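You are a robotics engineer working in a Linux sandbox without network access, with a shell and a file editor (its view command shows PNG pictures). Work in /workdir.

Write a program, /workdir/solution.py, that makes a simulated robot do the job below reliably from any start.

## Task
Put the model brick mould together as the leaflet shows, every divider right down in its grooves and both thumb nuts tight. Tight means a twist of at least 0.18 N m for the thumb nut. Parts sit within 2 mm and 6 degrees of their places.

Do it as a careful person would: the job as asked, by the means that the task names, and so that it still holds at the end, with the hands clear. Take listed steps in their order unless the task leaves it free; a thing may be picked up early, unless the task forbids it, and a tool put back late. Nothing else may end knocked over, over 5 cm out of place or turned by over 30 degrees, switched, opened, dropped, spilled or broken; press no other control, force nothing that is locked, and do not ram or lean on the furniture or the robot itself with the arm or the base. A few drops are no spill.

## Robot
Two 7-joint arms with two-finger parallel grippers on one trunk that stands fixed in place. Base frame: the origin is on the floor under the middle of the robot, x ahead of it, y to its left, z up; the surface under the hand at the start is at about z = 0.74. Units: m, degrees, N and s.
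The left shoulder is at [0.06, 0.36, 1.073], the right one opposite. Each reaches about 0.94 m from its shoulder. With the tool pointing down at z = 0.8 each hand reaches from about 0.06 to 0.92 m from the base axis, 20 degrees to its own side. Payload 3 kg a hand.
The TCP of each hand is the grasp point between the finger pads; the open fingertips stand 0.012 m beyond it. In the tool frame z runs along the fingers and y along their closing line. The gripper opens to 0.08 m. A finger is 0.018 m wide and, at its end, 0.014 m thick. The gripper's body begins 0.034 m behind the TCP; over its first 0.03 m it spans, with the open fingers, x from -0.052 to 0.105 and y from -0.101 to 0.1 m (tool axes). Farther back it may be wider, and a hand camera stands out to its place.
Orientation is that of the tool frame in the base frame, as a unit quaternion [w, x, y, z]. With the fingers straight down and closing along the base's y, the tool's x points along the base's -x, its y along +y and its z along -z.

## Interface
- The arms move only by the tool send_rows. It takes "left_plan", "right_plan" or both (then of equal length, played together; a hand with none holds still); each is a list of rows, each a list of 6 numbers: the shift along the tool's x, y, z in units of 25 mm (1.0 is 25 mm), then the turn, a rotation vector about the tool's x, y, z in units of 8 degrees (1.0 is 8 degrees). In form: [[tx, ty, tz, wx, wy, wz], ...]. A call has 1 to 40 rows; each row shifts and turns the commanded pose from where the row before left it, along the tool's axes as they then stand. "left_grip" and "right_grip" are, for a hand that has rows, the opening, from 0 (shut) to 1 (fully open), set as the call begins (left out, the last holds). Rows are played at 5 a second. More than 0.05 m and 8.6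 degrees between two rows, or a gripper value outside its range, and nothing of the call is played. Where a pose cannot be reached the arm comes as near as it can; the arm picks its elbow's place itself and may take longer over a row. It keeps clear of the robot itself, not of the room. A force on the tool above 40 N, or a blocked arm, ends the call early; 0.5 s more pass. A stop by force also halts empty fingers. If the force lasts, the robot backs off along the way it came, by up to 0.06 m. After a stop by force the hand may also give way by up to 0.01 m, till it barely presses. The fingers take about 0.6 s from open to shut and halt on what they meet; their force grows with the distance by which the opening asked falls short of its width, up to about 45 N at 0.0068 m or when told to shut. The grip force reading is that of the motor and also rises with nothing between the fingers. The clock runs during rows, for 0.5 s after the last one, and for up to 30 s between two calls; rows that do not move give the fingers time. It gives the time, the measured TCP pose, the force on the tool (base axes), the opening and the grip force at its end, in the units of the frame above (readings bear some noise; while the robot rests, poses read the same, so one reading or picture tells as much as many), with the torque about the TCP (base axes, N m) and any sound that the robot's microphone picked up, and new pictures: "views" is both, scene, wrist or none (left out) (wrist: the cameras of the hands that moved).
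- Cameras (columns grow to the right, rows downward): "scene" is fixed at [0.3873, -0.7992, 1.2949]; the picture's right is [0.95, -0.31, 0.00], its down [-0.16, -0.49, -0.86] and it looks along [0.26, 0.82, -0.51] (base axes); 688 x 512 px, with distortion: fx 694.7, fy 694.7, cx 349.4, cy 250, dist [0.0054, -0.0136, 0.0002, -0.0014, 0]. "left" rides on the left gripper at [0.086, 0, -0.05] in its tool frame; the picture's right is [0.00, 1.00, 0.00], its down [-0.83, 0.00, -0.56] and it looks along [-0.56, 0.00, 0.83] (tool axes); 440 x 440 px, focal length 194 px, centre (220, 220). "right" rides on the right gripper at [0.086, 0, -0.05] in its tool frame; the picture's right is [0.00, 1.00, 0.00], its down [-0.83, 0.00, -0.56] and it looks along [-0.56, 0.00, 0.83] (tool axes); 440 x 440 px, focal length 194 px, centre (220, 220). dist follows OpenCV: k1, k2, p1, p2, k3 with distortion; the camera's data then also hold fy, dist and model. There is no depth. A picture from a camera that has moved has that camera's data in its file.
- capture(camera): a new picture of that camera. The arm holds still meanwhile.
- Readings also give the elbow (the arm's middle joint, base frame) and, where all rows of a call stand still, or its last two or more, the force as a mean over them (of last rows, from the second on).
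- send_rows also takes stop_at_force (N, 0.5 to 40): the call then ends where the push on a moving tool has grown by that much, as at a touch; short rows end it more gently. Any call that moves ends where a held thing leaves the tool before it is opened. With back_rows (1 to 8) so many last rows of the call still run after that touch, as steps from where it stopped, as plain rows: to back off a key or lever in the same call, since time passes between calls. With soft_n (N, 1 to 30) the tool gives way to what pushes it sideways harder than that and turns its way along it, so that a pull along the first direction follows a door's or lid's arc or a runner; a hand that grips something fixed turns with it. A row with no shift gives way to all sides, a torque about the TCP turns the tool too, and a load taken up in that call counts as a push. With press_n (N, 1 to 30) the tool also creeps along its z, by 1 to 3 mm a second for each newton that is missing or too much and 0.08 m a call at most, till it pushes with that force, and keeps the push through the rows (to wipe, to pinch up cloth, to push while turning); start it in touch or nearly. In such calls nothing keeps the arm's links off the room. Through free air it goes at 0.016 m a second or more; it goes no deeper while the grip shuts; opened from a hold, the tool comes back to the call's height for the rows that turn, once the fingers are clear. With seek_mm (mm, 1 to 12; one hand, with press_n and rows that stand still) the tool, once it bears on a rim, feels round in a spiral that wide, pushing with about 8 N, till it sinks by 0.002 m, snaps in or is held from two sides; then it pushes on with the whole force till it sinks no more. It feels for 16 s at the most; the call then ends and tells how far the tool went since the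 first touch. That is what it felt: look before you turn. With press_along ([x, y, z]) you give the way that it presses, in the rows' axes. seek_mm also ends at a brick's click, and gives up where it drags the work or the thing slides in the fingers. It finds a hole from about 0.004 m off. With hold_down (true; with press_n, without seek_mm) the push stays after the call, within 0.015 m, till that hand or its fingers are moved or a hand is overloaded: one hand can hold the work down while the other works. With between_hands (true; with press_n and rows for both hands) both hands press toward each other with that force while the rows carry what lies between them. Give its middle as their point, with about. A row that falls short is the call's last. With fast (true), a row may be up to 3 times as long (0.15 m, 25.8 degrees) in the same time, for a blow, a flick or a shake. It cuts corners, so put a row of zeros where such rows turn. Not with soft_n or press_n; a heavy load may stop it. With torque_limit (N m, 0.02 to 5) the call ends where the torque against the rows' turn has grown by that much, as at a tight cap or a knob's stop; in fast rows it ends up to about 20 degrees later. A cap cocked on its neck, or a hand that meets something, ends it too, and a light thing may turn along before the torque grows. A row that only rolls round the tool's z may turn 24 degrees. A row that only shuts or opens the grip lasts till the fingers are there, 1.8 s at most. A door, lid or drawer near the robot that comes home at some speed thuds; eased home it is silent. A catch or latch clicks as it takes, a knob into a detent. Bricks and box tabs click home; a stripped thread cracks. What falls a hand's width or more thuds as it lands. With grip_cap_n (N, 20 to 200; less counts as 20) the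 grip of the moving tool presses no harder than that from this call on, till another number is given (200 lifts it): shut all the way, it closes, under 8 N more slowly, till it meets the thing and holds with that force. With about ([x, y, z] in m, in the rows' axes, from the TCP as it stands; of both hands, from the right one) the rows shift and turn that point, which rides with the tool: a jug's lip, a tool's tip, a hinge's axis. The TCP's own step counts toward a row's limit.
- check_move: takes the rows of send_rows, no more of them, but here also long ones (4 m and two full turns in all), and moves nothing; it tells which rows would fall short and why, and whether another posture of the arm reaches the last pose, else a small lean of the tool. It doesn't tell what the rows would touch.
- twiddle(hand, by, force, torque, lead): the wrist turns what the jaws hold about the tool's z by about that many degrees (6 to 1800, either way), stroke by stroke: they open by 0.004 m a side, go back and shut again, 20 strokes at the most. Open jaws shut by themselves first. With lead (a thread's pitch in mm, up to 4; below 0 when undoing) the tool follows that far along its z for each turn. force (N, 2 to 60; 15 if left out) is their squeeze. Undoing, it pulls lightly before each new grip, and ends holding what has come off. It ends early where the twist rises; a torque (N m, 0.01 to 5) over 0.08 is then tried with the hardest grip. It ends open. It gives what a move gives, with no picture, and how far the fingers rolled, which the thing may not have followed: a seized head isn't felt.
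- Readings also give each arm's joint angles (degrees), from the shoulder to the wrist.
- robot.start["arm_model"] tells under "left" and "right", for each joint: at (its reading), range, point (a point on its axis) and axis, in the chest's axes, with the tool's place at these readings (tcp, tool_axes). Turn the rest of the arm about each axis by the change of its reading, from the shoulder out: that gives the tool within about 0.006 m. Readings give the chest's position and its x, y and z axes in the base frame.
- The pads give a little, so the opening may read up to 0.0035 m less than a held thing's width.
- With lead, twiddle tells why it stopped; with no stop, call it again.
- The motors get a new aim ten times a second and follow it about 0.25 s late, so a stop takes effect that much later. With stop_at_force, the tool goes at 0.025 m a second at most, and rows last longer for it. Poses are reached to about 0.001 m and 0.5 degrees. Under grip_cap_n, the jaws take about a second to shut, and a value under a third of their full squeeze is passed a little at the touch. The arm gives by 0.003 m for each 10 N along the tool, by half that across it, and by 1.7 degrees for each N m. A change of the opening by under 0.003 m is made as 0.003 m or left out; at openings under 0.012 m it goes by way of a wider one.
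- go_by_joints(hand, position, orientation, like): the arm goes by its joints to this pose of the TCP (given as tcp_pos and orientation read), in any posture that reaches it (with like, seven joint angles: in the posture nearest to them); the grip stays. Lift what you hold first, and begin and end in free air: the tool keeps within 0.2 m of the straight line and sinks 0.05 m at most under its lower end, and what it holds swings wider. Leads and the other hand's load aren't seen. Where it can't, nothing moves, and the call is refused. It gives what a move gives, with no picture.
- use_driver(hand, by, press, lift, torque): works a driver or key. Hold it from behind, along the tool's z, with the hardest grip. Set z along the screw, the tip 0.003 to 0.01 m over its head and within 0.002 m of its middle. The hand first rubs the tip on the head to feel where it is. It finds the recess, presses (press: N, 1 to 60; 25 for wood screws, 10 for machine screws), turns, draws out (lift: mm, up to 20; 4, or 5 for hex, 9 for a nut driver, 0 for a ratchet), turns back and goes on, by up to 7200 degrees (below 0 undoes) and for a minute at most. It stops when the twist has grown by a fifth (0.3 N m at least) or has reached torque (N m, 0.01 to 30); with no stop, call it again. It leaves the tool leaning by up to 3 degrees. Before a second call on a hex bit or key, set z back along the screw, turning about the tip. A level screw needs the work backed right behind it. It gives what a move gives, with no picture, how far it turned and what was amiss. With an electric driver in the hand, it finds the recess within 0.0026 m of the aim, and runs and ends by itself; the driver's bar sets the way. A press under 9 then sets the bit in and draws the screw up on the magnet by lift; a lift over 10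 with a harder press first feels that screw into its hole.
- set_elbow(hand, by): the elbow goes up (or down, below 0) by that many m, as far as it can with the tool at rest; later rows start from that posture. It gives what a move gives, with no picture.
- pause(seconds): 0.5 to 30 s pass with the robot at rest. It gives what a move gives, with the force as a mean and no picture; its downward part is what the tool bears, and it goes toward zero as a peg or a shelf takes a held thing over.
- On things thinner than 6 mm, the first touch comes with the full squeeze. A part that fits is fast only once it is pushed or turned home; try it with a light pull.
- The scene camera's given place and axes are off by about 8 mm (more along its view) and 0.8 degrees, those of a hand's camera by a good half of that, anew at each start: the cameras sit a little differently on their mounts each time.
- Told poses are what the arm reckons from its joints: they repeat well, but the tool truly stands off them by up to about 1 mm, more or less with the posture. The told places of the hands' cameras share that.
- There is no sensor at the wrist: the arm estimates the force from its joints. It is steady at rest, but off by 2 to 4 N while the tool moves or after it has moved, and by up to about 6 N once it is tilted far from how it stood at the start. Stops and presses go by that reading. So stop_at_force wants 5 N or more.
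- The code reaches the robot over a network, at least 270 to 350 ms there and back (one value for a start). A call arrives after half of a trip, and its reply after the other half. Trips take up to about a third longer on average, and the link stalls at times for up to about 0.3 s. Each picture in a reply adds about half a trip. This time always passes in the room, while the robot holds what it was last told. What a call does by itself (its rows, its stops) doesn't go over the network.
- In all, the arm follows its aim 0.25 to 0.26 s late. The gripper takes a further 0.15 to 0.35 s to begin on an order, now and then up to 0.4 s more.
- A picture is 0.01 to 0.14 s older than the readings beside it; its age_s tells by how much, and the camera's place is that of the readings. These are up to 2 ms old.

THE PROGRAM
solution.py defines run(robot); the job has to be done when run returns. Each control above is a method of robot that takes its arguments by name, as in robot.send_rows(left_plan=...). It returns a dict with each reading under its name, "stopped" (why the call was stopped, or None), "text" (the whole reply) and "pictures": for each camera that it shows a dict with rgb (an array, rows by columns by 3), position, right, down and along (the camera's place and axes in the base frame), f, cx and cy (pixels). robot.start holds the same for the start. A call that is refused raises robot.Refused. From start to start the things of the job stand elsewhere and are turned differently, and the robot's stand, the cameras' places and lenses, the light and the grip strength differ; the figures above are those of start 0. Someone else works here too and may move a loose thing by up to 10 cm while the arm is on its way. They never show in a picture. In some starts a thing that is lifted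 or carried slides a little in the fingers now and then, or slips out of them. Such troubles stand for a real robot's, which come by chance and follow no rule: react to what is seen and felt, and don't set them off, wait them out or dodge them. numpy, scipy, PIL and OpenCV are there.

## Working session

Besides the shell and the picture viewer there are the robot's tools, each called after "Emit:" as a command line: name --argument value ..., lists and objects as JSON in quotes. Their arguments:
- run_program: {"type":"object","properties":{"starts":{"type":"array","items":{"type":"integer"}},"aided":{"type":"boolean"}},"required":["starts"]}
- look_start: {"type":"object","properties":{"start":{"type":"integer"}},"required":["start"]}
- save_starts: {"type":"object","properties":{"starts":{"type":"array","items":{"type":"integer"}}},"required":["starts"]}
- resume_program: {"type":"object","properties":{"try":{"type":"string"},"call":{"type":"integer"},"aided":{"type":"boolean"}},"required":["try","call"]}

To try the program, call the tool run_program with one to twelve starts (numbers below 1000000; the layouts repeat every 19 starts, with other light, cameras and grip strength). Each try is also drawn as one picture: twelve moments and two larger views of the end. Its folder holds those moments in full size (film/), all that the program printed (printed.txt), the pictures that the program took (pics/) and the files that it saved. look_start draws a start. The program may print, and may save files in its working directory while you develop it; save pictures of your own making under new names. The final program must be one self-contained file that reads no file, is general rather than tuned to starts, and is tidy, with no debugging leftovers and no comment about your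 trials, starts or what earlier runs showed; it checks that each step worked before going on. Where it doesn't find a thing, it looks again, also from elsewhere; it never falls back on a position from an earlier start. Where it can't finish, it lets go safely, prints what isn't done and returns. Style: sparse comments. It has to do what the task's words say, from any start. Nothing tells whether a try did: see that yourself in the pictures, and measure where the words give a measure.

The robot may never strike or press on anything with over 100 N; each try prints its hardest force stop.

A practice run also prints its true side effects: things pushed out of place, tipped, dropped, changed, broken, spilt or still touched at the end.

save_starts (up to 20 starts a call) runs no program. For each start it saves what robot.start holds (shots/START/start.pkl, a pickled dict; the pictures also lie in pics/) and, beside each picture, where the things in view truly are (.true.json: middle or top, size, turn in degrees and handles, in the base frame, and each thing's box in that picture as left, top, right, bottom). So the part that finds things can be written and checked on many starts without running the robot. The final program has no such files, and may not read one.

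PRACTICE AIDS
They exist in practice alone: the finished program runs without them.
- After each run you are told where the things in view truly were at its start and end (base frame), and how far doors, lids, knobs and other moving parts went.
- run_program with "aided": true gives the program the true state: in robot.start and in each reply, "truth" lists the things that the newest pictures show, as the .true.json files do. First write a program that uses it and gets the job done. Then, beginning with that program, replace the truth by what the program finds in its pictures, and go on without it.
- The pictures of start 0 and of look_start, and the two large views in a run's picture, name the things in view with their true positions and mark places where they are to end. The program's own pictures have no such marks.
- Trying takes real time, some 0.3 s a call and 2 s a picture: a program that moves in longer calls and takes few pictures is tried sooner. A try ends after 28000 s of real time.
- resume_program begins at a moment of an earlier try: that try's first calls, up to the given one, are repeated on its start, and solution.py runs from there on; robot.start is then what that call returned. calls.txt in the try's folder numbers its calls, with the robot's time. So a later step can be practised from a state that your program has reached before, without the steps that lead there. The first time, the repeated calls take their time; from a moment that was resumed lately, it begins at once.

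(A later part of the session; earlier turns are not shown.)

```bash
cd /workdir; cat src/d_find.py; cat dev/t10.py; cat dev/ed.py
```

```text
# ---------------------------------------------------------------- finding things

def plan_view(views, tint, z):
    """The tint laid flat on the height z in cells of 4 mm, from -1 to 1, and 0 where it wasn't seen."""
    X = lattice((380, -720, z), (1100, 720, z), 4)[:, :, 0]
    total, count = np.zeros((2, *X.shape[:2]), np.float32)
    for view in views:
        uv = view.project(X)
        seen = lookup(view.blind.astype(np.float32), uv) == 0
        total, count = total + seen * (2 * lookup(view.tints[tint], uv) - 1), count + seen
    return X, total / np.maximum(count, 1)


def match_flat(X, picture, template, yaws, allowed):
    """The best place for a template, given as a function of its own x and y."""
    cells, best = lattice((-220, -220, 0), (220, 220, 0), 4)[:, :, 0], (-1, None)
    for yaw in yaws:
        kernel = template(*np.moveaxis(apply(turn('z', -yaw), cells), -1, 0)[:2]).astype(np.float32)
        kernel /= 2 * np.where(kernel > 0, (kernel > 0).sum(), (kernel < 0).sum())
        score = cv2.filter2D(picture, -1, kernel, borderType=cv2.BORDER_CONSTANT) * allowed
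        k = np.unravel_index(score.argmax(), score.shape)
        if score[k] > best[0]:
            best = score[k], upright(*X[k][:2], TABLE, yaw)
    return best


def find_slab(views, shape, tint, near, radius):
    """Score and rough pose of a flat rectangular thing."""
    X, picture = plan_view(views, tint, TABLE + shape.boxes[0, 1, 2] * 0.75)

    def template(x, y):
        out = np.maximum(abs(x) - shape.bounds[1, 0], abs(y) - shape.bounds[1, 1])
        return 1.0 * ((out < 0) & (out > -45)) - ((out > 0) & (out < 20))

    return match_flat(X, picture, template, range(-180, 0, 2), norm(X[..., :2] - near[:2], axis=2) < radius)


def find_leaflet(views, plate):
    """Pose of the leaflet's leaning face, from the line where it stands on the table."""
    X, picture = plan_view(views, 'grey', TABLE)

    def template(x, y):
        return ((abs(y) < 200) & (x > -22) & (x < 34)) * np.sign(x + 0.01) - ((abs(abs(y) - 225) < 15) & (abs(x - 10) < 10))

    score, foot = match_flat(X, picture, template, range(-20, 21, 2), X[..., 0] > plate[0, 3] + 90)
    return score, foot @ shift(-4) @ turn('y', 34)


def stain(view, tint, known):
    """For each pixel: 1 where the tint shows unexplained, -1 where it is absent, 0 where nothing can be told."""
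    t = 2 * view.tints[tint] - 1
    t = np.where(view.covered([(s.boxes, T) for s, T in known if isinstance(s, Part)]), np.maximum(t, -0.2), t)
    t = np.where(view.covered([(s.boxes, T) for s, T in known if s.tint == tint]), -0.2, t)
    return np.where(view.blind, 0, t).astype(np.float32)


def nearest_rest(shape, pose):
    """The same pose laid level on the nearest face, and the angle to it."""
    angle, k = min((slant(pose @ inv(T)), k) for k, T in enumerate(shape.rests))
    R = turn('z', heading(pose @ inv(shape.rests[k]))) @ shape.rests[k]
    return shift(*apply(pose, shape.middle)) @ R @ shift(*-shape.middle), angle


def apart(shape, A, B, foot=False):
    """The greatest way that a point of the part, or of its foot's middle line, goes between two poses."""
    X = [[0, 0, 0], [0, 0, 27]] if shape is NUT else shape.corners * [1, not foot, not foot]
    return norm(apply(A, X) - apply(B, X), axis=1).max()


def lowest(shape, pose):
    return apply(pose, shape.points)[:, 2].min()


def floor_under(shape, pose, others):
    """Height of the level surface that the part would come to rest on."""
    X, level = apply(pose, shape.points[::3]), TABLE
    for other, T in others:
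        if slant(T) < 3 and other is not DESK:
            P = apply(inv(T), X)[:, None, :2]
            under = ((P > other.boxes[:, 0, :2]) & (P < other.boxes[:, 1, :2])).all(2).sum(0) > 3
            tops = other.boxes[under, 1, 2] + T[2, 3]
            level = max([level, *tops[tops < max(X[:, 2].min() + 5, TABLE + 19 * (other in (BOARD, PLATE)))]])
    return level


def lies_level(shape, pose, others):
    """Whether the part rests squarely on the table or a board, or in its holder."""
    tilt, floor = nearest_rest(shape, pose)[1], floor_under(shape, pose, others)
    return (in_holder(shape, pose) or tilt < 1.5) and abs(lowest(shape, pose) - floor) < 3.5 and floor < TABLE + 12


def in_holder(shape, pose):
    return shape in HOLDERS and slant(pose) < 10 and abs(pose[2, 3] - TABLE - 10) < 5


def refine(views, shape, pose, others, doubt, level):
    """Fits a part at rest: level on a face, or leaning anyhow."""
    if level:
        pose = nearest_rest(shape, pose)[0]
        pose = shift(z=floor_under(shape, pose, others) - lowest(shape, pose)) @ pose
        pose = shift(z=2 * in_holder(shape, pose)) @ pose
        lean = 1.0 if in_holder(shape, pose) else 0.1
        pivot = shift(*apply(pose, shape.middle))
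        sigma = [doubt, doubt, 0.7, lean, lean / 4, np.degrees(doubt / max(shape.lever))]
        pivot = pivot @ turn('z', heading(pose))
    else:
        pivot, sigma = pose @ shift(*shape.middle), np.r_[[doubt] * 3, np.degrees(doubt / shape.lever)]
    if in_holder(shape, pose):
        others = [*others, (HOLDERS[shape], pose)]
    fit = align(views, [(shape, np.eye(4))], pose, others, pivot, sigma)
    if shape is NUT and 10 < slant(fit.pose) < 170:
        return fit._replace(pose=fit.pose @ turn('z', np.degrees(np.arctan2(fit.pose[2, 1], fit.pose[2, 0]))))
    return fit


def guesses(views, stains, shape, seeds, tidy):
    """Poses whose silhouettes best cover the stains: on each face, and turned anyhow. Upright alone if `tidy`."""
    rng, found = np.random.default_rng(2), []
    spread = np.r_[4, 4, 3, np.minimum(np.degrees(5 / shape.lever), 12)]
    spread[:2] += shape.lever.max() / 15
    shown = (shape.skin + shape.middle)[:, 2] > (10 if tidy and shape in HOLDERS else -1)
    skin, normals = shape.skin[shown].astype(np.float32), shape.normals[shown]
    blurred = [[cv2.GaussianBlur(s, (0, 0), width) for s in stains] for width in (3, 1.2)]
    faces = {tuple(max(tuple((T @ twin)[2, :3].round()) for twin in shape.twins)): T for T in shape.rests}
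    for rest in [np.eye(4)] if tidy else [*faces.values(), None, None, None]:
        base = np.eye(3) if rest is None else rest[:3, :3]

        def rotations(q):
            return Rotation.from_euler('z', q[:, 6:], degrees=True).as_matrix() @ base @ Rotation.from_rotvec(
                q[:, 3:6], degrees=True).as_matrix()

        def score(q, level):
            R = rotations(q)
            P = skin @ R.transpose(0, 2, 1) + q[:, None, :3]
            total = -100 * np.maximum(TABLE - 1 - P[..., 2].min(1), 0)
            for view, picture in zip(views, blurred[level > 2]):
                ray = view.camera[:3, 3] - q[:, :3]
                facing = np.einsum('nij,ni->nj', R, ray / norm(ray, axis=1, keepdims=True)) @ normals.T
                total += (np.maximum(facing, 0) * lookup(picture, view.project(P))).sum(1) / len(views)
            return total if rest is None else total - 6 * np.degrees(np.arccos(np.clip(R[:, 2] @ base[2], -1, 1)))

        first = np.c_[seeds[rng.integers(len(seeds), size=1200)], np.zeros((1200, 3)), rng.uniform(0, 360, 1200)]
        if rest is None:
            first[:, 3:6] = Rotation.random(1200, random_state=rng).as_rotvec(degrees=True)
        q, value = anneal(score, first, np.r_[spread, 0], rng, 7)
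        found.append((value, frame(rotations(q[None])[0], q[:3]) @ shift(*-shape.middle)))
    return sorted(found, key=lambda f: -f[0])


def best_reading(views, shape, poses, others, doubt, tidy):
    """The best supported of these poses; a part more likely stands upright or lies level than leans."""
    fits = []
    for pose in poses:
        tilt = nearest_rest(shape, pose)[1]
        if tilt < 25 or tidy:
            fit = refine(views, shape, pose, others, doubt, True)
            fits.append((fit.evidence * (1.1 if slant(fit.pose) < 10 else 1), fit))
        if not tidy and (tilt > 3 or fit.quality < 0.6):
            fit = refine(views, shape, pose, others, doubt, False)
            fits.append((fit.evidence * 0.85, fit))
    return max(fits, key=lambda f: f[0])[1]


def flips(shape, pose):
    """The poses that fill nearly the same box but are told apart by the part's details."""
    size, turns = shape.bounds[1] - shape.bounds[0], [np.eye(4)]
    for R in Rotation.create_group('O').as_matrix():
        T = shape.about_middle(frame(R))
        if abs(abs(R) @ size - size).max() < 7 and not any(
                np.allclose(T, S @ twin, atol=1e-6) for S in turns for twin in shape.twins):
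            turns.append(T)
    return [pose @ T for T in turns]


def ways_round(views, shape, poses, others):
    """How well a long part's ends, slots and notches show in each pose, slid along its length to suit them best."""
    slides, half, found = np.arange(-45, 45.1, 0.6), (shape.bounds[1] - shape.bounds[0]) / 2, []
    for pose in poses:
        total = np.zeros(len(slides))
        for view in views:
            X, _, n, rim, share = view.outline(shape, pose, others)
            rim &= ~view.shows(view.project(X) + 2 * n, [(s, T) for s, T in others if s.tint == shape.tint])
            detail = (abs(apply(inv(pose), X) - shape.middle) < half - 0.1)[:, 1:].any(1)
            if detail.any():
                uv = view.project(X[detail] + slides[:, None, None] * pose[:3, 0])
                merit = np.array([view.merits(at, n[detail], rim[detail], shape.tint, 1)[:, 2] for at in uv])
                total += (merit * (lookup(view.blind.astype(np.float32), uv) == 0)) @ share[detail]
        found.append((total.max(), pose @ shift(slides[total.argmax()])))
    return found


def better_reading(views, shape, fit, others, level=False):
    """Another pose, turned round or slid along, that the pictures bear out clearly better than this fit, or None."""
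    poses = flips(shape, fit.pose)
    if shape.long:
        (own, pose), *rivals = ways_round(views, shape, poses, others)
        note('  ways', round(own), round((inv(fit.pose) @ pose)[0, 3]), [round(v) for v, T in rivals])  # dbg
        pose = max((own + 20, pose), *rivals, key=lambda w: w[0])[1]
        return pose if apart(shape, fit.pose, pose) > 8 else None
    rival = max((refine(views, shape, T, others, 1.5, level) for T in poses[1:]), key=lambda f: f.evidence, default=fit)
    return rival.pose if rival.evidence > 1.12 * fit.evidence else None


def spine_on_plate(views, plate, known):
    """The spine shares the plate's colour, so there it is sought by its edges alone. Gives its pose, or None."""
    starts = [(upright(0, y, DECK + (2 if roll else 14.5), yaw), roll)
              for roll, y, yaw in itertools.product((0, 90), range(-48, 49, 16), range(-30, 31, 15))]
    starts += [(shift(0, y - roll / 4, DECK + 9), roll) for y in (-25, 0, 25) for roll in (-45, -20, 0, 20, 45)]
    fits = [align(views, [(SPINE, np.eye(4))], plate @ T @ turn('x', roll) @ shift(*-SPINE.middle), known, plate @ T,
                  [3, 8, 1.5, 3, 0.5, 7], (16, 6)) for T, roll in starts]
    poses = [T for fit in sorted(fits, key=lambda f: -f.quality)[:16] for T in flips(SPINE, fit.pose)]
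    score, pose = max(ways_round(views, SPINE, poses, known), key=lambda w: w[0])
    note('on plate', score, apply(pose, SPINE.middle), slant(pose))  # dbg
    return refine(views, SPINE, pose, known, 2, False).pose if score > 30 else None


def credible(shape, fit, others):
    """Whether the part is where this fit has it. A fair fit must also rest neither in mid-air nor inside something."""
    X = apply(fit.pose, shape.skin + shape.middle)
    inside = max((depth(apply(inv(T), X), s.boxes) < -1.5).mean() for s, T in others if s not in HOLDERS.values())
    rests = inside < 0.2 and clearance([(shape, fit.pose)], others) < 4
    printed = shape.tint == 'grey' and clearance([(shape, fit.pose)], [(s, T) for s, T in others if s is LEAFLET]) < 10
    return fit.quality > (0.33 if rests else 0.6) and not printed


def read_part(views, shape, poses, others, tidy):
    """The fit that the edges bear out best, from these rough poses."""
    fit = best_reading(views, shape, poses, others, 3, tidy)
    poses = [T for T in flips(shape, fit.pose) if slant(T) < 20 or not tidy]
    if shape.long:
        ways = ways_round(views, shape, poses, others)
        note('  ways', [(round(v), round(slant(T)), round((inv(P) @ T)[0, 3])) for (v, T), P in zip(ways, poses)])  # dbg
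        poses = [max(ways, key=lambda w: w[0])[1]]
    return best_reading(views, shape, poses, others, 2, tidy)


def find_parts(views, shapes, centre, radius, known, count, tidy=False):
    """Up to so many parts of these shapes of one tint about the centre, apart from the known things.

    With `tidy` they are taken to stand upright.
    """
    X = lattice((*(centre[:2] - radius), TABLE + 1), (*(centre[:2] + radius), TABLE + 78), 2.5)
    pixels, found = [view.project(X).astype(np.float32) for view in views], []
    open_ = np.all([apply(inv(T), X)[..., 0] < -3 for s, T in known if s is LEAFLET] + [X[..., 2] > 0], 0)
    for _ in range(count + 2):
        stains = [stain(view, shapes[0].tint, known) for view in views]
        votes = np.array([lookup(s, uv) for s, uv in zip(stains, pixels)])
        filled = (votes.sum(0) > 1.4) & (votes.min(0) > -0.5) & open_
        seeds = X[filled]
        if len(found) == count or len(seeds) < 10:
            break
        top, spot = max(((value, apply(pose, shape.middle)) for shape in shapes for value, pose in guesses(
            views, stains, shape, seeds, tidy)[:1]), key=lambda g: g[0])
        readings = []
        for shape in shapes:
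            options = guesses(views, stains, shape, seeds[np.argsort(norm(seeds - spot, axis=1))[:200]], tidy)
            poses = [pose for value, pose in options[:5] if value > max(0.5 * top, 40)]
            if poses:
                readings.append((read_part(views, shape, poses, known, tidy), shape))
        open_[filled] &= norm(seeds - spot, axis=1) > 15
        if readings:
            fit, shape = max(readings, key=lambda r: r[0].evidence)
            note('found', shape.name, apply(fit.pose, shape.middle), '%.0f top %.0f q %.2f' % (slant(fit.pose), top, fit.quality))  # dbg
            open_[filled] &= depth(apply(inv(fit.pose), seeds), shape.bounds[None]) > 4
            if credible(shape, fit, known):
                found.append(Thing(shape, fit.pose))
                known = [*known, found[-1]]
    return found
from sn import *
m.note=lambda *a: print('   ',*a)
for name,tag in (('013_start45',47),('013_start43',176)):
    R=Run(name)
    for C in cases(R):
        if C.tags[0]==tag:
            t=time.time(); job=C.job; job.plate=job.fit_mould(C.V,job.plate,4).pose
            p=m.spine_on_plate(C.V,job.plate,job.things()); print(name,C.want[0][1:],time.time()-t)
            if p is not None: print(m.apply(p,m.SPINE.middle),m.heading(p),m.slant(p))

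def sub(p,a,b,cnt=1):
    p='/workdir/src/'+p+'.py'; s=open(p).read(); assert a in s,(p,a); open(p,'w').write(s.replace(a,b,cnt))
def between(p,a,b,new):
    p='/workdir/src/'+p+'.py'; s=open(p).read(); i=s.index(a); j=s.index(b,i) if b else len(s); open(p,'w').write(s[:i]+new+s[j:])
```

```bash
cd /workdir; cat src/a_geo.py src/b_shape.py
```

```text
"""Assembles the model brick mould. Lengths in mm, angles in degrees, poses as 4x4 matrices."""
import collections
import functools
import itertools

import cv2
import numpy as np
from scipy.spatial.transform import Rotation

norm = np.linalg.norm


def frame(R=np.eye(3), p=(0, 0, 0)):
    T = np.eye(4)
    T[:3, :3], T[:3, 3] = R, p
    return T


def shift(x=0.0, y=0.0, z=0.0):
    return frame(p=(x, y, z))


def turn(axis, angle):
    return frame(Rotation.from_euler(axis, angle, degrees=True).as_matrix())


def twist(v):
    return frame(Rotation.from_rotvec(v[3:], degrees=True).as_matrix(), v[:3])


def untwist(T):
    return np.r_[T[:3, 3], Rotation.from_matrix(T[:3, :3]).as_rotvec(degrees=True)]


def inv(T):
    return frame(T[:3, :3].T, -T[:3, :3].T @ T[:3, 3])


def apply(T, X):
    return np.asarray(X, float) @ T[:3, :3].T + T[:3, 3]


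def wrap(angle):
    return (angle + 180) % 360 - 180


def heading(T):
    return np.degrees(np.arctan2(T[1, 0], T[0, 0]))


def slant(T):
    return np.degrees(np.arccos(np.clip(T[2, 2], -1, 1)))


def lattice(lo, hi, step):
    return np.stack(np.meshgrid(*[np.arange(a, b + 1e-6, step) for a, b in zip(lo, hi)], indexing='ij'), -1)


def upright(x, y, z, yaw):
    return shift(x, y, z) @ turn('z', yaw)


DOWN = turn('y', 180)


# ---------------------------------------------------------------- shapes

def box(length, width, z0, z1, x=0.0, y=0.0):
    return np.array([[x - length / 2, y - width / 2, z0], [x + length / 2, y + width / 2, z1]])


def corners(b):
    return np.array(list(itertools.product(*b.T)))


class Shape:
    """Boxes less cuts, with upright posts (x, y, radius, z0, z1) and bores of the same form."""
    tint = None

    def __init__(self, solids=(), cuts=(), posts=(), bores=(), pitch=2.0):
        self.posts, self.pitch = list(posts), pitch
        self.boxes, samples = [], []
        if solids:
            samples += self._carve(list(solids), list(cuts))
        for sense, group in ((1, posts), (-1, bores)):
            for x, y, r, z0, z1 in group:
                for z, up in ((z0, -1), (z1, 1)):
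                    for a in np.linspace(0, 2 * np.pi, max(12, int(6.3 * r / pitch)), endpoint=False):
                        out = np.array([np.cos(a), np.sin(a), 0])
                        samples.append((out * r + [x, y, z], [-out[1], out[0], 0], out * sense, [0, 0, up], 1))
        self.points, self.along, self.face_a, self.face_b, self.convex = (
            np.array(c, float) for c in zip(*samples))
        cores = [box(r * k, r * m, z0, z1, x, y) for x, y, r, z0, z1 in posts
                 for k, m in ((1.9, 0.6), (1.41, 1.41), (0.6, 1.9))]
        self.boxes = np.array(self.boxes + cores)
        self.bounds = np.array([self.points.min(0), self.points.max(0)])
        self.middle, self.corners = self.bounds.mean(0), corners(self.bounds)

    def _carve(self, solids, cuts):
        grid = [np.unique(np.round([b[:, k] for b in solids + cuts], 3)) for k in range(3)]
        mids = np.stack(np.meshgrid(*[(g[1:] + g[:-1]) / 2 for g in grid], indexing='ij'), -1)
        inside = lambda b: ((mids > b[0]) & (mids < b[1])).all(-1)
        full = np.any([inside(b) for b in solids], 0)
        for b in cuts:
            full &= ~inside(b)
        left = full.copy()
        while left.any():
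            lo = np.argwhere(left)[0]
            hi = lo + 1
            for k in range(3):
                while hi[k] < full.shape[k] and full[tuple(
                        slice(lo[m], hi[m] + (m == k)) for m in range(3))].all():
                    hi[k] += 1
            left[tuple(slice(a, b) for a, b in zip(lo, hi))] = False
            self.boxes.append([[grid[k][i[k]] for k in range(3)] for i in (lo, hi)])
        samples, axes = [], np.eye(3)
        for k in range(3):
            a, b = (k + 1) % 3, (k + 2) % 3
            cells = np.pad(full, 1).transpose(k, a, b)
            for i, j in itertools.product(range(len(grid[a])), range(len(grid[b]))):
                quads = [tuple(q.ravel()) for q in cells[1:-1, i:i + 2, j:j + 2]]
                start = 0
                for quad, run in itertools.groupby(quads):
                    end = start + len(list(run))
                    lo, hi, start = grid[k][start], grid[k][end], end
                    if sum(quad) % 2 == 0:
                        continue
                    convex = sum(quad) == 1
                    odd = quad.index(convex)
                    side = np.array([1 - 2 * (odd // 2), 1 - 2 * (odd % 2)]) * (1 if convex else -1)
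                    n = max(2, int((hi - lo) / self.pitch))
                    for t in lo + (np.arange(n) + 0.5) * (hi - lo) / n:
                        samples.append((axes[k] * t + axes[a] * grid[a][i] + axes[b] * grid[b][j],
                                        axes[k], axes[a] * side[0], axes[b] * side[1], convex))
        return samples

    def edges(self, eye):
        """Edge points facing the eye, their direction, and the outward direction of outline points."""
        ray = eye - self.points
        ray /= norm(ray, axis=1, keepdims=True)
        a, b = (ray * self.face_a).sum(1), (ray * self.face_b).sum(1)
        keep = np.where(self.convex > 0, np.maximum(a, b), np.minimum(a, b)) > 0.03
        points, along = [self.points[keep]], [self.along[keep]]
        out, rim = [(self.face_a + self.face_b)[keep] / 1.414], [(np.minimum(a, b) < 0.03)[keep]]
        for x, y, r, z0, z1 in self.posts:
            d = eye[:2] - (x, y)
            if norm(d) > 1.5 * r:
                z = np.arange(z0 + 1, z1 - 0.9, self.pitch / 2)
                for sign in (-1, 1):
                    angle = np.arctan2(d[1], d[0]) + sign * np.arccos(r / norm(d))
                    n = np.tile([np.cos(angle), np.sin(angle), 0], (len(z), 1))
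                    points.append(n * r + np.c_[0 * z + x, 0 * z + y, z])
                    along.append(np.tile([0.0, 0, 1], (len(z), 1)))
                    out.append(n)
                    rim.append(np.ones(len(z), bool))
        return tuple(np.concatenate(c) for c in (points, along, out, rim))


def hidden(eye, points, boxes):
    """Which of the points lie behind or in one of the boxes, seen from the eye."""
    d = points - eye
    d[np.abs(d) < 1e-9] = 1e-9
    t0, t1 = ((boxes[None, :, k] - eye) / d[:, None] for k in (0, 1))
    near, far = np.minimum(t0, t1).max(2), np.maximum(t0, t1).min(2)
    return ((near < far) & (near < 1) & (far > 0)).any(1)


def depth(points, boxes):
    """How far each point lies outside the boxes; negative inside."""
    middle, half = boxes.mean(1), (boxes[:, 1] - boxes[:, 0]) / 2
    return (np.abs(points[:, None] - middle) - half).max(2).min(1)


def clearance(some, others, enough=10.0):
    """The least gap between two groups of placed shapes, counted up to `enough`."""
    for (a, A), (b, B) in itertools.product(some, others):
        T = inv(B) @ A
        pairs = ((a, b, T), (b, a, inv(T)))
        spans = [(apply(R, s.corners), t.bounds) for s, t, R in pairs]
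        if max(np.maximum(c.min(0) - hi, lo - c.max(0)).max() for c, (lo, hi) in spans) < enough:
            enough = min(enough, *(depth(apply(R, s.points), t.boxes).min() for s, t, R in pairs))
    return enough


class Part(Shape):
    """A pinch is (closing axis, width, how far the fingertips pass the contact, contact points).

    The first pinch is the one to fit the part with. `entry` is the height over its seat at which the
    part first meets its guides; `twins` are the turns that leave it unchanged.
    """

    def __init__(self, name, tint, entry, pinches, twins=(), **body):
        super().__init__(**body)
        self.name, self.tint, self.entry, self.pinches = name, tint, entry, pinches
        self.twins = [self.about_middle(T) for T in (np.eye(4), *twins)]
        size = self.bounds[1] - self.bounds[0]
        self.rests = [T for T in RESTS if abs(T[2, :3]) @ size < 50]
        self.lever = np.sqrt(size @ size - size ** 2) / 2
        self.long = size[0] > 100
        self.skin, self.normals = self._cover(280)

    def _cover(self, count):
        """Points spread over the surface, from the middle, and their normals scaled by the area that each stands for."""
        faces = [(b, k, side) for b in self.boxes for k in range(3) for side in (0, 1)]
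        areas = np.cumsum([np.prod(np.delete(b[1] - b[0], k)) for b, k, _ in faces])
        points, normals = np.zeros((2, count, 3))
        for i, face in enumerate(np.searchsorted(areas, (np.arange(count) + 0.5) / count * areas[-1])):
            b, k, side = faces[face]
            points[i] = b[0] + (b[1] - b[0]) * np.insert(i * np.array([0.618034, 0.414214]) % 1, k, side)
            normals[i, k] = 2 * side - 1
        outer = depth(points + 0.1 * normals, self.boxes) > 0
        return points[outer] - self.middle, normals[outer] * areas[-1] / count

    def about_middle(self, T):
        return shift(*self.middle) @ T @ shift(*-self.middle)


TABLE = 740.0
DECK = 16.0
SLOTS = (-76.0, -38.0, 0.0, 38.0, 76.0)
STUDS = (-97.0, 97.0)
HALF = turn('z', 180)
RESTS = [turn('x', a) for a in (0, 90, 180, 270)] + [turn('y', a) for a in (90, 270)]

PLATE = Shape([box(240, 100, 0, 16)],
              [box(173, 7, 12, 16)] + [box(230, 15, 12, 16, y=y) for y in (-25, 25)],
              [(x, 0, 3.9, 16, 54) for x in STUDS], pitch=3.0)
BOARD = Shape([box(290, 250, 0, 8)], pitch=8.0)
DESK = Shape([box(3000, 3000, -100, 0)], pitch=1000.0)
LEAFLET = Shape([box(30, 430, 0, 330, x=15)], pitch=8.0)
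PLATE.tint, BOARD.tint, LEAFLET.tint = 'grey', 'wood', 'grey'

SPINE = Part('spine', 'grey', 5,
             [(1, 4, 8, [(x, 0, 22) for x in (0, -19, 19, -48, 48)]),
              (1, 4, 7, [(x, 0, 7) for x in (0, -55, 55)]),
              (2, 29, 6, [(x, 0, 14.5) for x in (-19, 19, -57, 57)])],
             [HALF], solids=[box(169, 4, 0, 29)], cuts=[box(4.8, 4, 16.5, 29, x) for x in SLOTS])
RAIL = Part('rail', 'blue', 5,
            [(1, 12, 7, [(x, 0, 23.5) for x in (0, -19, 19, -48, 48)]),
             (1, 12, 7, [(x, 0, 5.5) for x in (0, -55, 55)]),
             (2, 29, 6, [(x, 0, 14.5) for x in (0, -30, 30, -60, 60)])],
            solids=[box(226, 12, 0, 29)],
            cuts=[box(4.8, 4, 0, 29, x, 4) for x in SLOTS] + [box(19, 12, 25, 29, x) for x in STUDS])
DIVIDER = Part('divider', 'gold', 24,
               [(0, 20, 6, [(0, 0, 32)]), (0, 20, 3.2, [(0, 0, 35)]), (0, 45, 6, [(0, 0, 9), (0, 0, 17)]), (2, 39, 6, [(0, 0, 19.5)]),
                (1, 4, 6, [(0, 0, 32), (-15, 0, 10), (15, 0, 10)])],
               [HALF], solids=[box(45, 4, 0, 24), box(20, 4, 24, 39)], cuts=[box(4.7, 4, 0, 12.5)], pitch=1.2)
BAR = Part('bar', 'black', 18,
           [(0, 74, 3.5, [(0, 0, 4.5)]), (1, 18, 6, [(x, 0, 4.5) for x in (0, -24, 24)]),
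            (2, 9, 6, [(x, 0, 4.5) for x in (0, -24, 24)])],
           [HALF, turn('x', 180), turn('y', 180)],
           solids=[box(74, 18, 0, 9)], bores=[(0, 0, 4.7, 0, 9)], pitch=1.5)
NUT = Part('nut', 'gold', 9,
           [(1, 25.4, 7, [(0, 0, 20.5)]), (1, 18, 6, [(0, 0, 4)]), (2, 27, 6, [(0, 0, 13.5)])],
           [turn('z', a) for a in range(30, 360, 30)],
           posts=[(0, 0, 9, 0, 14), (0, 0, 12.7, 14, 27)], pitch=1.5)
PARTS = (SPINE, RAIL, DIVIDER, BAR, NUT)
HOLDERS = {DIVIDER: Shape([box(60, 14, -2, 10)]), SPINE: Shape([box(184, 14, -2, 10)])}

SEATS = ([(SPINE, shift(z=11.2))]
         + [(RAIL, T @ shift(0, -25, 11.2)) for T in (np.eye(4), HALF)]
         + [(DIVIDER, upright(x, 0, DECK, 90)) for x in SLOTS]
         + [(BAR, upright(x, 0, 36.2, 90)) for x in STUDS]
         + [(NUT, shift(x, 0, 45.2)) for x in STUDS])

FINGER = Shape([box(18, 14, -9, 12, y=7), box(20, 19, -20, -9, y=12.5), box(22, 22, -34, -20, y=16)], pitch=3.0)
PALM = Shape([box(87, 202, -110, -34, x=-8.5), box(70, 56, -80, -34, x=70), box(110, 110, -270, -110)], pitch=10.0)


class Thing:
    """A shape at a pose that is kept up to date; it unpacks like a (shape, pose) pair."""

    def __init__(self, shape, pose):
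        self.shape, self.pose = shape, pose

    def __iter__(self):
        return iter((self.shape, self.pose))

    @property
    def middle(self):
        return apply(self.pose, self.shape.middle)


def hand_at(pose, gap):
    return [(PALM, pose)] + [(FINGER, pose @ T @ shift(y=gap / 2)) for T in (np.eye(4), HALF)]
```

```bash
cd /workdir; cat src/c_view.py; cat dev/sn.py; cat dev/mk.sh
```

```text
# ---------------------------------------------------------------- pictures

MOUNT = shift(86, 0, -50) @ turn('y', -34.2) @ turn('z', 90)


def ramp(x, a, b):
    return np.clip((x - a) / (b - a), 0, 1)


def hand_boxes(gap):
    g = gap / 2
    return np.array([[[-60, -105, -120], [36, 105, -33]]] + [
        np.sort(np.array([[-x, s * (g + y0), z0], [x, s * (g + y1), z1]]), 0) for s in (-1, 1)
        for x, y0, y1, z0, z1 in ((9.6, 0, 16, -9, 12), (11, 4, 24, -20, -6), (12, 6, 28, -40, -17))])


class View:
    """One picture of a hand camera. `tool` is the hand's pose as the camera's data give it, `hand` as corrected by `drift`."""

    def __init__(self, arm, picture):
        self.arm, self.gap, self.reading, self.rgb = arm, arm.gap, arm.pose, picture['rgb']
        axes = np.array([picture[k] for k in ('right', 'down', 'along')]).T
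        told = frame(Rotation.from_matrix(axes).as_matrix(), np.array(picture['position']) * 1000)
        self.told = told @ inv(MOUNT)
        self.f, self.centre = picture['f'], np.array([picture['cx'], picture['cy']]) - 0.5
        self.smooth = cv2.GaussianBlur(self.rgb.astype(np.float32), (0, 0), 0.6)
        self.size = np.array(self.rgb.shape[1::-1])
        self.drift, self.load = np.eye(4), []

    @property
    def tool(self):
        return shift(z=-self.arm.bias) @ shift(*self.arm.skew[:3]) @ self.told @ shift(*self.arm.skew[3:])

    @property
    def hand(self):
        return self.tool @ self.drift

    @property
    def camera(self):
        return self.hand @ self.arm.mount

    def tints(self):
        """For each material, how much each pixel looks like it. The table's colour is the reference."""
        light = np.log(cv2.GaussianBlur(self.rgb.astype(np.float32), (0, 0), 1.0) + 4) - self.arm.table_colour
        red, blue = light[..., 0] - light[..., 1], light[..., 2] - light[..., 1]
        bright = light[..., 1] - np.median(light[:270, :, 1])
        warm = ramp(red - blue, 0.2, 0.4)
        t = {'gold': ramp(-blue - red / 4 + bright / 4, 0.4, 0.62), 'blue': ramp(blue, 0.2, 0.36)}
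        t['black'] = ramp(3 * (red + blue) - bright, 1.0, 1.5) * ramp(blue - red, 0.35, 0.2)
        t['grey'] = ramp(red + blue / 4, 0.04, 0.09) * (1 - warm) * (1 - t['blue']) * ramp(bright, -1.3, -0.8)
        t['grey'] = cv2.morphologyEx(t['grey'], cv2.MORPH_OPEN, np.ones((3, 3)))
        t['wood'], t['mould'] = np.maximum(warm, t['blue']), np.max(list(t.values()), 0)
        return {k: v.astype(np.float32) for k, v in t.items()}

    def covered(self, things):
        """The pixels on which these placed boxes fall."""
        mask = np.zeros(self.size[::-1], np.uint8)
        for boxes, pose in things:
            for b in boxes:
                X = apply(pose, b[0] + (b[1] - b[0]) * lattice((0, 0, 0), (1, 1, 1), 0.125).reshape(-1, 3))
                X = X[apply(inv(self.camera), X)[:, 2] > 10]
                if len(X):
                    cv2.fillConvexPoly(mask, cv2.convexHull(self.project(X).round().astype(np.int32)), 1)
        return cv2.dilate(mask, np.ones((5, 5), np.uint8)) > 0

    def blind(self):
        mask = self.covered([(hand_boxes(self.gap)[1:], self.hand)])
        mask[int(self.project(apply(self.hand, [36, 0, -33]))[1]):] = True
        mask[0] = mask[:, 0] = mask[:, -1] = True
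        return mask

    def project(self, X):
        q = apply(inv(self.camera), X)
        return q[..., :2] / np.maximum(q[..., 2:], 1.0) * self.f + self.centre

    def rays(self, uv):
        uv = np.asarray(uv, float)
        return np.concatenate([(uv - self.centre) / self.f, np.ones(uv.shape[:-1] + (1,))], -1) @ self.camera[:3, :3].T

    def ground(self, uv, z):
        eye, d = self.camera[:3, 3], self.rays(uv)
        return eye + d * (z - eye[2]) / np.minimum(d[..., 2:], -1e-3)

    def behind(self, X, boxes, pose):
        """Which of the points lie behind these placed boxes."""
        eye, points = apply(inv(pose), self.camera[:3, 3]), apply(inv(pose), X)
        found = hidden(eye, points, np.array([[boxes.min((0, 1)), boxes.max((0, 1))]]))
        found[found] = hidden(eye, points[found], boxes)
        return found

    def sees(self, X, own, others):
        """Which points are in the picture and unhidden. Other things may touch them without hiding them."""
        eye, uv = self.camera[:3, 3], self.project(X)
        ok = ((uv > 4) & (uv < self.size - 5)).all(1) & (apply(inv(self.camera), X)[:, 2] > 15)
        nearer = X + 2.5 * (eye - X) / norm(eye - X, axis=1, keepdims=True)
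        others = [*others, *((s, self.hand @ T) for s, T in self.load)]
        for boxes, pose, P in [(hand_boxes(self.gap), self.hand, X), (*own, X)] + [(s.boxes, T, nearer) for s, T in others]:
            ok[ok] = ~self.behind(P[ok], boxes, pose)
        return ok

    def shows(self, uv, things):
        """Which of the pixels fall on one of the things."""
        far = self.camera[:3, 3] + 800 * self.rays(uv)
        return np.any([np.zeros(len(uv), bool)] + [self.behind(far, shape.boxes, pose) for shape, pose in things], 0)

    def outline(self, shape, pose, others=()):
        """Visible edge points: place, pixel, outward normal, whether on the outline, and weight."""
        eye = self.camera[:3, 3]
        points, along, out, rim = shape.edges(apply(inv(pose), eye))
        ok = self.sees(apply(pose, points + 0.25 * out), (shape.boxes, pose), others)
        points, along, out, rim = points[ok], along[ok], out[ok], rim[ok]
        uv = self.project(apply(pose, points))
        t = self.project(apply(pose, points + 0.1 * along)) - uv
        length = norm(t, axis=1) * 10 * shape.pitch
        n = np.c_[-t[:, 1], t[:, 0]] / (norm(t, axis=1, keepdims=True) + 1e-9)
        n *= np.where(((self.project(apply(pose, points + 0.1 * out)) - uv) * n).sum(1) < 0, -1, 1)[:, None]
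        ok = length > 0.4
        return apply(pose, points[ok]), uv[ok], n[ok], rim[ok], np.minimum(length[ok], 3.0) / 3.0

    def profiles(self, image, uv, n, offsets):
        t = np.c_[-n[:, 1], n[:, 0]]
        total = 0
        for s in (-1.0, 0.0, 1.0):
            at = (uv + s * t)[:, None] + offsets[None, :, None] * n[:, None]
            total = total + cv2.remap(image, at.astype(np.float32), None, cv2.INTER_CUBIC, borderMode=cv2.BORDER_REPLICATE)
        return total.reshape(len(uv), len(offsets), -1) / 3

    def slopes(self, uv, n, reach):
        """Contrast along each normal in half-pixel steps, and where it peaks."""
        offsets = np.arange(-reach - 1, reach + 1.01, 0.5)
        p = self.profiles(self.smooth, uv, n, offsets)
        slope = norm(p[:, 2:] - p[:, :-2], axis=2)
        mid = slope[:, 1:-1]
        return offsets[2:-2], slope, mid * ((mid >= slope[:, :-2]) & (mid > slope[:, 2:]))

    def snap_to_edges(self, uv, n, reach):
        """Offset along n to the most likely edge, and that edge's contrast."""
        offsets, slope, peaks = self.slopes(uv, n, reach)
        k = (np.minimum(peaks, 20 + peaks / 4) * np.exp(-(offsets / reach) ** 2)).argmax(1)
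        rows = np.arange(len(uv))
        a, b, c = (slope[rows, k + i] for i in range(3))
        return offsets[k] + np.clip(0.25 * (a - c) / np.minimum(a - 2 * b + c, -1e-6), -0.25, 0.25), peaks[rows, k]

    def merits(self, uv, n, rim, tint, reach):
        """How well each offset along n suits as an edge, and on the outline as the border of the tint."""
        offsets, _, peaks = self.slopes(uv, n, reach)
        bell = np.exp(-(offsets[:, None] - offsets) ** 2 / 1.3).astype(np.float32)
        edge = (ramp(peaks, 4, 18)[:, :, None] * bell).max(1)
        t = self.profiles(self.tints[tint], uv, n, np.arange(-reach - 3, reach + 3.01, 0.5))[..., 0]
        border = (t[:, :-12] + t[:, 3:-9] - t[:, 9:-3] - t[:, 12:]) / 2
        return edge - 0.4 + rim[:, None] * (border - 0.25)

    def pull(self, X, n):
        """Pixels along n for each mm that X moves."""
        q = apply(inv(self.camera), X)
        g = np.c_[n, -(n * q[:, :2]).sum(1) / q[:, 2]] * self.f / q[:, 2:]
        return g @ self.camera[:3, :3].T


def jacobian(g, X, pose):
    """Change of the pixel offsets when the points X ride on a small twist of `pose`."""
    g = g @ pose[:3, :3]
    return np.c_[g, np.cross(apply(inv(pose), X), g) * np.pi / 180]


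def trust(offset, contrast, reach):
    return ramp(contrast, 4, 16) / (1 + (offset / (0.3 * reach)) ** 2) ** 2 * (2 / reach) ** 2


def pad_edges(view):
    """Edges of the black finger pads: place in the base frame, pixel, outward normal."""
    g, rows = view.gap / 2, []
    for s in (-1, 1):
        rows += [(9.3, s * (g + 9.4), z, 0, s, 0) for z in np.arange(-2, 9.5, 1.5)]
        rows += [(9.3, s * (g + y), 11.0, 0, 0, 1) for y in range(2, 8)]
        rows += [(-8.8, s * (g + y), -3.7, 0, 0, -1) for y in range(2, 7)]
    points, out = np.hsplit(np.array(rows), 2)
    pixel = lambda X: view.project(apply(view.hand, X))
    uv = pixel(points)
    t = pixel(points + 0.1 * np.cross(out, [1, 0, 0])) - uv
    n = np.c_[-t[:, 1], t[:, 0]] / norm(t, axis=1, keepdims=True)
    return apply(view.hand, points), uv, n * np.sign(((pixel(points + 0.1 * out) - uv) * n).sum(1))[:, None]


def lookup(image, uv):
    flat = uv.reshape(-1, uv.shape[-2], 2).astype(np.float32)
    return cv2.remap(image, flat, None, cv2.INTER_LINEAR, borderMode=cv2.BORDER_REPLICATE).reshape(uv.shape[:-1])


def rough_mount(view):
    """Moves the camera on its mount until the finger pads fall where the picture shows them."""
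    light = np.log(view.smooth.mean(2) + 20)
    for span, step, side in ((14, 1.0, 2.0), (1.5, 0.25, 1.2)):
        moves = np.array(list(itertools.product(np.arange(-span, span + 0.01, step), repeat=3)))
        X, _, n = pad_edges(view)
        uv = view.project(X[None] - (moves @ view.hand[:3, :3].T)[:, None])
        score = np.clip(lookup(light, uv + side * n) - lookup(light, uv - side * n), -0.5, 1.2).mean(1)
        view.arm.mount = shift(*moves[score.argmax()]) @ view.arm.mount


def match_readings(views):
    """Finds the offsets, in the base and in the tool frame, between the camera's told place and the arm's."""
    A = np.vstack([np.c_[np.eye(3), view.tool[:3, :3]] for view in views] + [0.05 * np.eye(6)])
    b = np.concatenate([(view.reading - view.tool)[:3, 3] for view in views] + [np.zeros(6)])
    views[0].arm.skew += np.linalg.lstsq(A, b, rcond=None)[0]


def calibrate(views, plate):
    """Fits camera mount and plate pose together to the plate's and the pads' edges."""
    arm, start = views[0].arm, plate
    sigma = np.r_[50, 50, 2, 0.03, 0.03, 20, [6] * 3, [0.6] * 3, ([0.3] * 3 + [0.02] * 3) * len(views)]
    for reach in (8, 8, 6, 6, 4, 4, 3, 3, 2, 2, 2, 2):
        state = np.concatenate([untwist(inv(start) @ plate), untwist(inv(MOUNT) @ arm.mount)]
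                               + [untwist(v.drift) for v in views])
        H, b = np.diag(sigma ** -2.0), -state / sigma ** 2
        for i, view in enumerate(views):
            X, uv, n, _, share = view.outline(PLATE, plate)
            offset, contrast = view.snap_to_edges(uv, n, reach)
            g, weight = view.pull(X, n), share * trust(offset, contrast, reach)
            J = np.zeros((len(X), len(b)))
            J[:, :6], J[:, 6:12] = jacobian(g, X, plate), -jacobian(g, X, view.camera)
            J[:, 12 + 6 * i:18 + 6 * i] = -jacobian(g, X, view.hand)
            H, b = H + J.T @ (J * weight[:, None]), b + J.T @ (weight * offset)
            X, uv, n = pad_edges(view)
            offset, contrast = view.snap_to_edges(uv, n, 3)
            weight = np.clip((contrast - 8) / 12, 0, 1) / (1 + offset ** 2) ** 2
            J = -jacobian(view.pull(X, n), X, view.camera)
            H[6:12, 6:12] += J.T @ (J * weight[:, None])
            b[6:12] += J.T @ (weight * offset)
        d = np.linalg.solve(H, b)
        plate, arm.mount = plate @ twist(d[:6]), arm.mount @ twist(d[6:12])
        for i, view in enumerate(views):
            view.drift = view.drift @ twist(d[12 + 6 * i:18 + 6 * i])
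    return plate


def anneal(score, samples, spread, rng, rounds=6):
    """Random search: the best samples breed with ever less spread. Gives the best one and its score."""
    for k in range(rounds):
        value = score(samples, k)
        best = samples[np.argsort(-value)[:24]]
        samples = np.repeat(best, 20, 0)
        samples[1:] += rng.normal(size=samples[1:].shape) * spread * 0.62 ** k
    return best[0], value.max()


Fit = collections.namedtuple('Fit', 'pose evidence quality')


def align(views, pieces, pose, others, pivot, sigma, sweeps=(12, 5)):
    """Fits the pose of a rigid group of shapes to the pictures.

    `sigma` is the doubt about that pose, as a twist of the frame `pivot`. Each sweep searches so many
    pixels wide; least squares on the nearest edges then gives the last tenths.
    """
    sigma, local, state = np.array(sigma, float), inv(pivot) @ pose, np.zeros(6)
    rng = np.random.default_rng(1)

    def gather(reach, sweep):
        here = pivot @ twist(state)
        group = [(shape, here @ local @ T) for shape, T in pieces]
        rows = [(np.zeros((1, 6)), np.zeros((1, 4 * reach + 1 if sweep else 2)), [1e-6])]
        for view, (k, (shape, T)) in itertools.product(views, enumerate(group)):
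            X, uv, n, rim, share = view.outline(shape, T, [*group[:k], *group[k + 1:], *others])
            if not len(X):
                continue
            J = jacobian(view.pull(X, n), X, here)
            if sweep:
                rim[rim] = ~view.shows((uv + 2 * n)[rim], [(s, S) for s, S in (*group, *others) if s.tint == shape.tint])
                rows.append((J, view.merits(uv, n, rim, shape.tint, reach), share))
            else:
                rows.append((J, np.array(view.snap_to_edges(uv, n, reach)).T, share))
        return [np.concatenate(c) for c in zip(*rows)]

    for reach in sweeps:
        J, merit, share = gather(reach, True)
        some = rng.choice(len(J), 500, p=share / share.sum())
        J, merit = J[some].astype(np.float32), merit[some]
        blurred = [cv2.blur(merit, (w, 1)) for w in (reach | 1, reach // 2 | 1, 3)] + [merit] * 3

        def score(d, level):
            at = np.clip(d.astype(np.float32) @ J.T * 2 + 2 * reach + 0.5, 0, 4 * reach).astype(int)
            return blurred[level][np.arange(500), at].mean(1) - 0.012 * (((state + d) / sigma) ** 2).sum(1)

        spread = np.minimum(sigma, reach / (np.abs(J).mean(0) + 1e-6) / 3)
        first = np.r_[np.zeros((1, 6)), rng.normal(size=(1500, 6)) * spread * 1.2]
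        state = untwist(twist(state) @ twist(anneal(score, first, spread / 2, rng)[0]))
    for reach in (2.5, 2, 2):
        J, found, share = gather(reach, False)
        weight = share * trust(*found.T, reach)
        step = np.linalg.solve(np.diag(sigma ** -2) + J.T @ (J * weight[:, None]),
                               J.T @ (weight * found[:, 0]) - state / sigma ** 2)
        state = untwist(twist(state) @ twist(step))
    _, merit, share = gather(2, True)
    return Fit(pivot @ twist(state) @ local, share @ merit[:, 4], share @ merit[:, 4] / (share.sum() + 5))
import sys,time; sys.path.insert(0,'/workdir/dev')
from st import *
m.note=lambda *a:None; m.snapshot=lambda *a:None
class Run:
    def __init__(s,name):
        s.d='/workdir/runs/'+name; s.name=name; s.L=rawlog(s.d); s.snaps=[]
        with open(s.d+'/snap.pkl','rb') as f:
            while True:
                try: s.snaps.append(pickle.load(f))
                except EOFError: break
    def job(s,call):
        d=[x for x in s.snaps if x['call']<=call] or s.snaps[:1]; d=d[-1]
        job=m.Job(types.SimpleNamespace(start=s.L[0][2])); m.restore(job,d); return job
    def views(s,job,tags):
        out=[]
        for t in tags:
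            if s.L[t][2]['pictures'] and t: out.append(view_at(s.L,t,job.arms['left' in s.L[t][2]['pictures']]))
        return out
def truth_pose(v,shape,near):
    c=[t for t in v.truth if t['name'].endswith(shape.name)]
    t=min(c,key=lambda t:np.linalg.norm(np.array(t['centre'])*1000-near)); return np.array(t['centre'])*1000,t['yaw'],t['tilt']
import re
def pseudo(d):
    """a first snapshot for runs that kept none"""
    S=states(d); txt=open(d+'/dbg.txt').read(); num=lambda s:[float(x) for x in re.findall(r'-?\d+\.?\d*',s)]
    fixed=[('desk',m.shift(z=740))]
    for l in txt.split('\n'):
        if l.startswith('board'): v=num(l); fixed.append(('board',m.upright(v[1],v[2],740,v[4])))
        if l.startswith('leaflet'): v=num(l); lf=m.upright(*v[:4])@m.turn('y',34); fixed.append(('leaflet',lf))
    arms=[]
    for n in('right','left'):
        s=next(s for s in S if s.arm==n); arms.append(dict(mount=s.mount,skew=getattr(s,'skew',np.zeros(6)),bias=s.bias,table_colour=s.colour))
    return dict(call=34,plate=S[0].plate,leaflet=lf,fixed=fixed,loose=[],built=[],todo=[(s.name,T) for s,T in m.SEATS],last_seen=None,arms=arms)
_init=Run.__init__
def init(s,name):
    if glob.glob('/workdir/runs/'+name+'/snap.pkl'): return _init(s,name)
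    s.d='/workdir/runs/'+name; s.name=name; s.L=rawlog(s.d); s.snaps=[pseudo(s.d)]; s.only_first=True
Run.__init__=init
def surveys(R):
    """(tags, centre, distance) of each set of three views about one point"""
    caps=[(i,h,p) for i,(n,k,r) in enumerate(R.L) if i for h,p in r['pictures'].items()]; out=[]; k=0
    while k+2<len(caps):
        t=caps[k:k+3]; P=[np.array(p['position'])*1000 for _,_,p in t]; A=[np.array(p['along']) for _,_,p in t]
        D=[(750-p[2])/a[2] for p,a in zip(P,A)]; C=[p+d*a for p,d,a in zip(P,D,A)]; Y=[np.degrees(np.arctan2(a[1],a[0])) for a in A]
        if len({h for _,h,_ in t})==1 and t[2][0]-t[0][0]<7 and min(D)>170 and np.ptp(D)<12 and np.ptp(C,axis=0).max()<70 and all(abs(m.wrap(Y[i]-Y[i+1]))>35 for i in(0,1)):
            out.append(([i for i,_,_ in t],np.median(C,0),np.mean(D))); k+=3
        else: k+=1
    return out
def cases(R):
    for tags,c,D in surveys(R):
        first=tags[0]<R.snaps[0]['call']
        if not first and getattr(R,'only_first',0): return
        job=R.job(tags[0])
        if first: job.loose=[]; job.fixed=[(s,T) for s,T in job.fixed if s not in m.HOLDERS.values()]
        V=R.views(job,tags); shapes=list(m.PARTS[1:]+m.PARTS[:1]) if first else [job.todo[0][0]]; rad=170 if first else 0.7*D
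        if first: c=min((T[:3,3] for s,T in job.fixed if s is m.BOARD),key=lambda p:np.linalg.norm(p-c))
        true={}
        for v in V:
            for t in v.truth or []:
                for s in m.PARTS:
                    p=np.array(t['centre'])*1000
                    if t['name'].endswith(s.name) and not any(q is s and np.linalg.norm(m.apply(T,q.middle)-p)<8 for q,T in job.things()): true[tuple(p.round(-1))+(s.name,)]=(s,p,t.get('yaw'),t.get('tilt'))
        true=list(true.values()); want=[t for t in true if t[0] in shapes and abs(t[1]-c)[:2].max()<rad-15]
        yield types.SimpleNamespace(R=R,tags=tags,job=job,V=V,shapes=shapes,c=c,rad=rad,first=first,true=true,want=want)
#!/bin/bash
# mk.sh extra-files: builds solution.py from src plus dev extras
cd /workdir; cat src/*.py "$@" > solution.py; python3 -m py_compile solution.py
```

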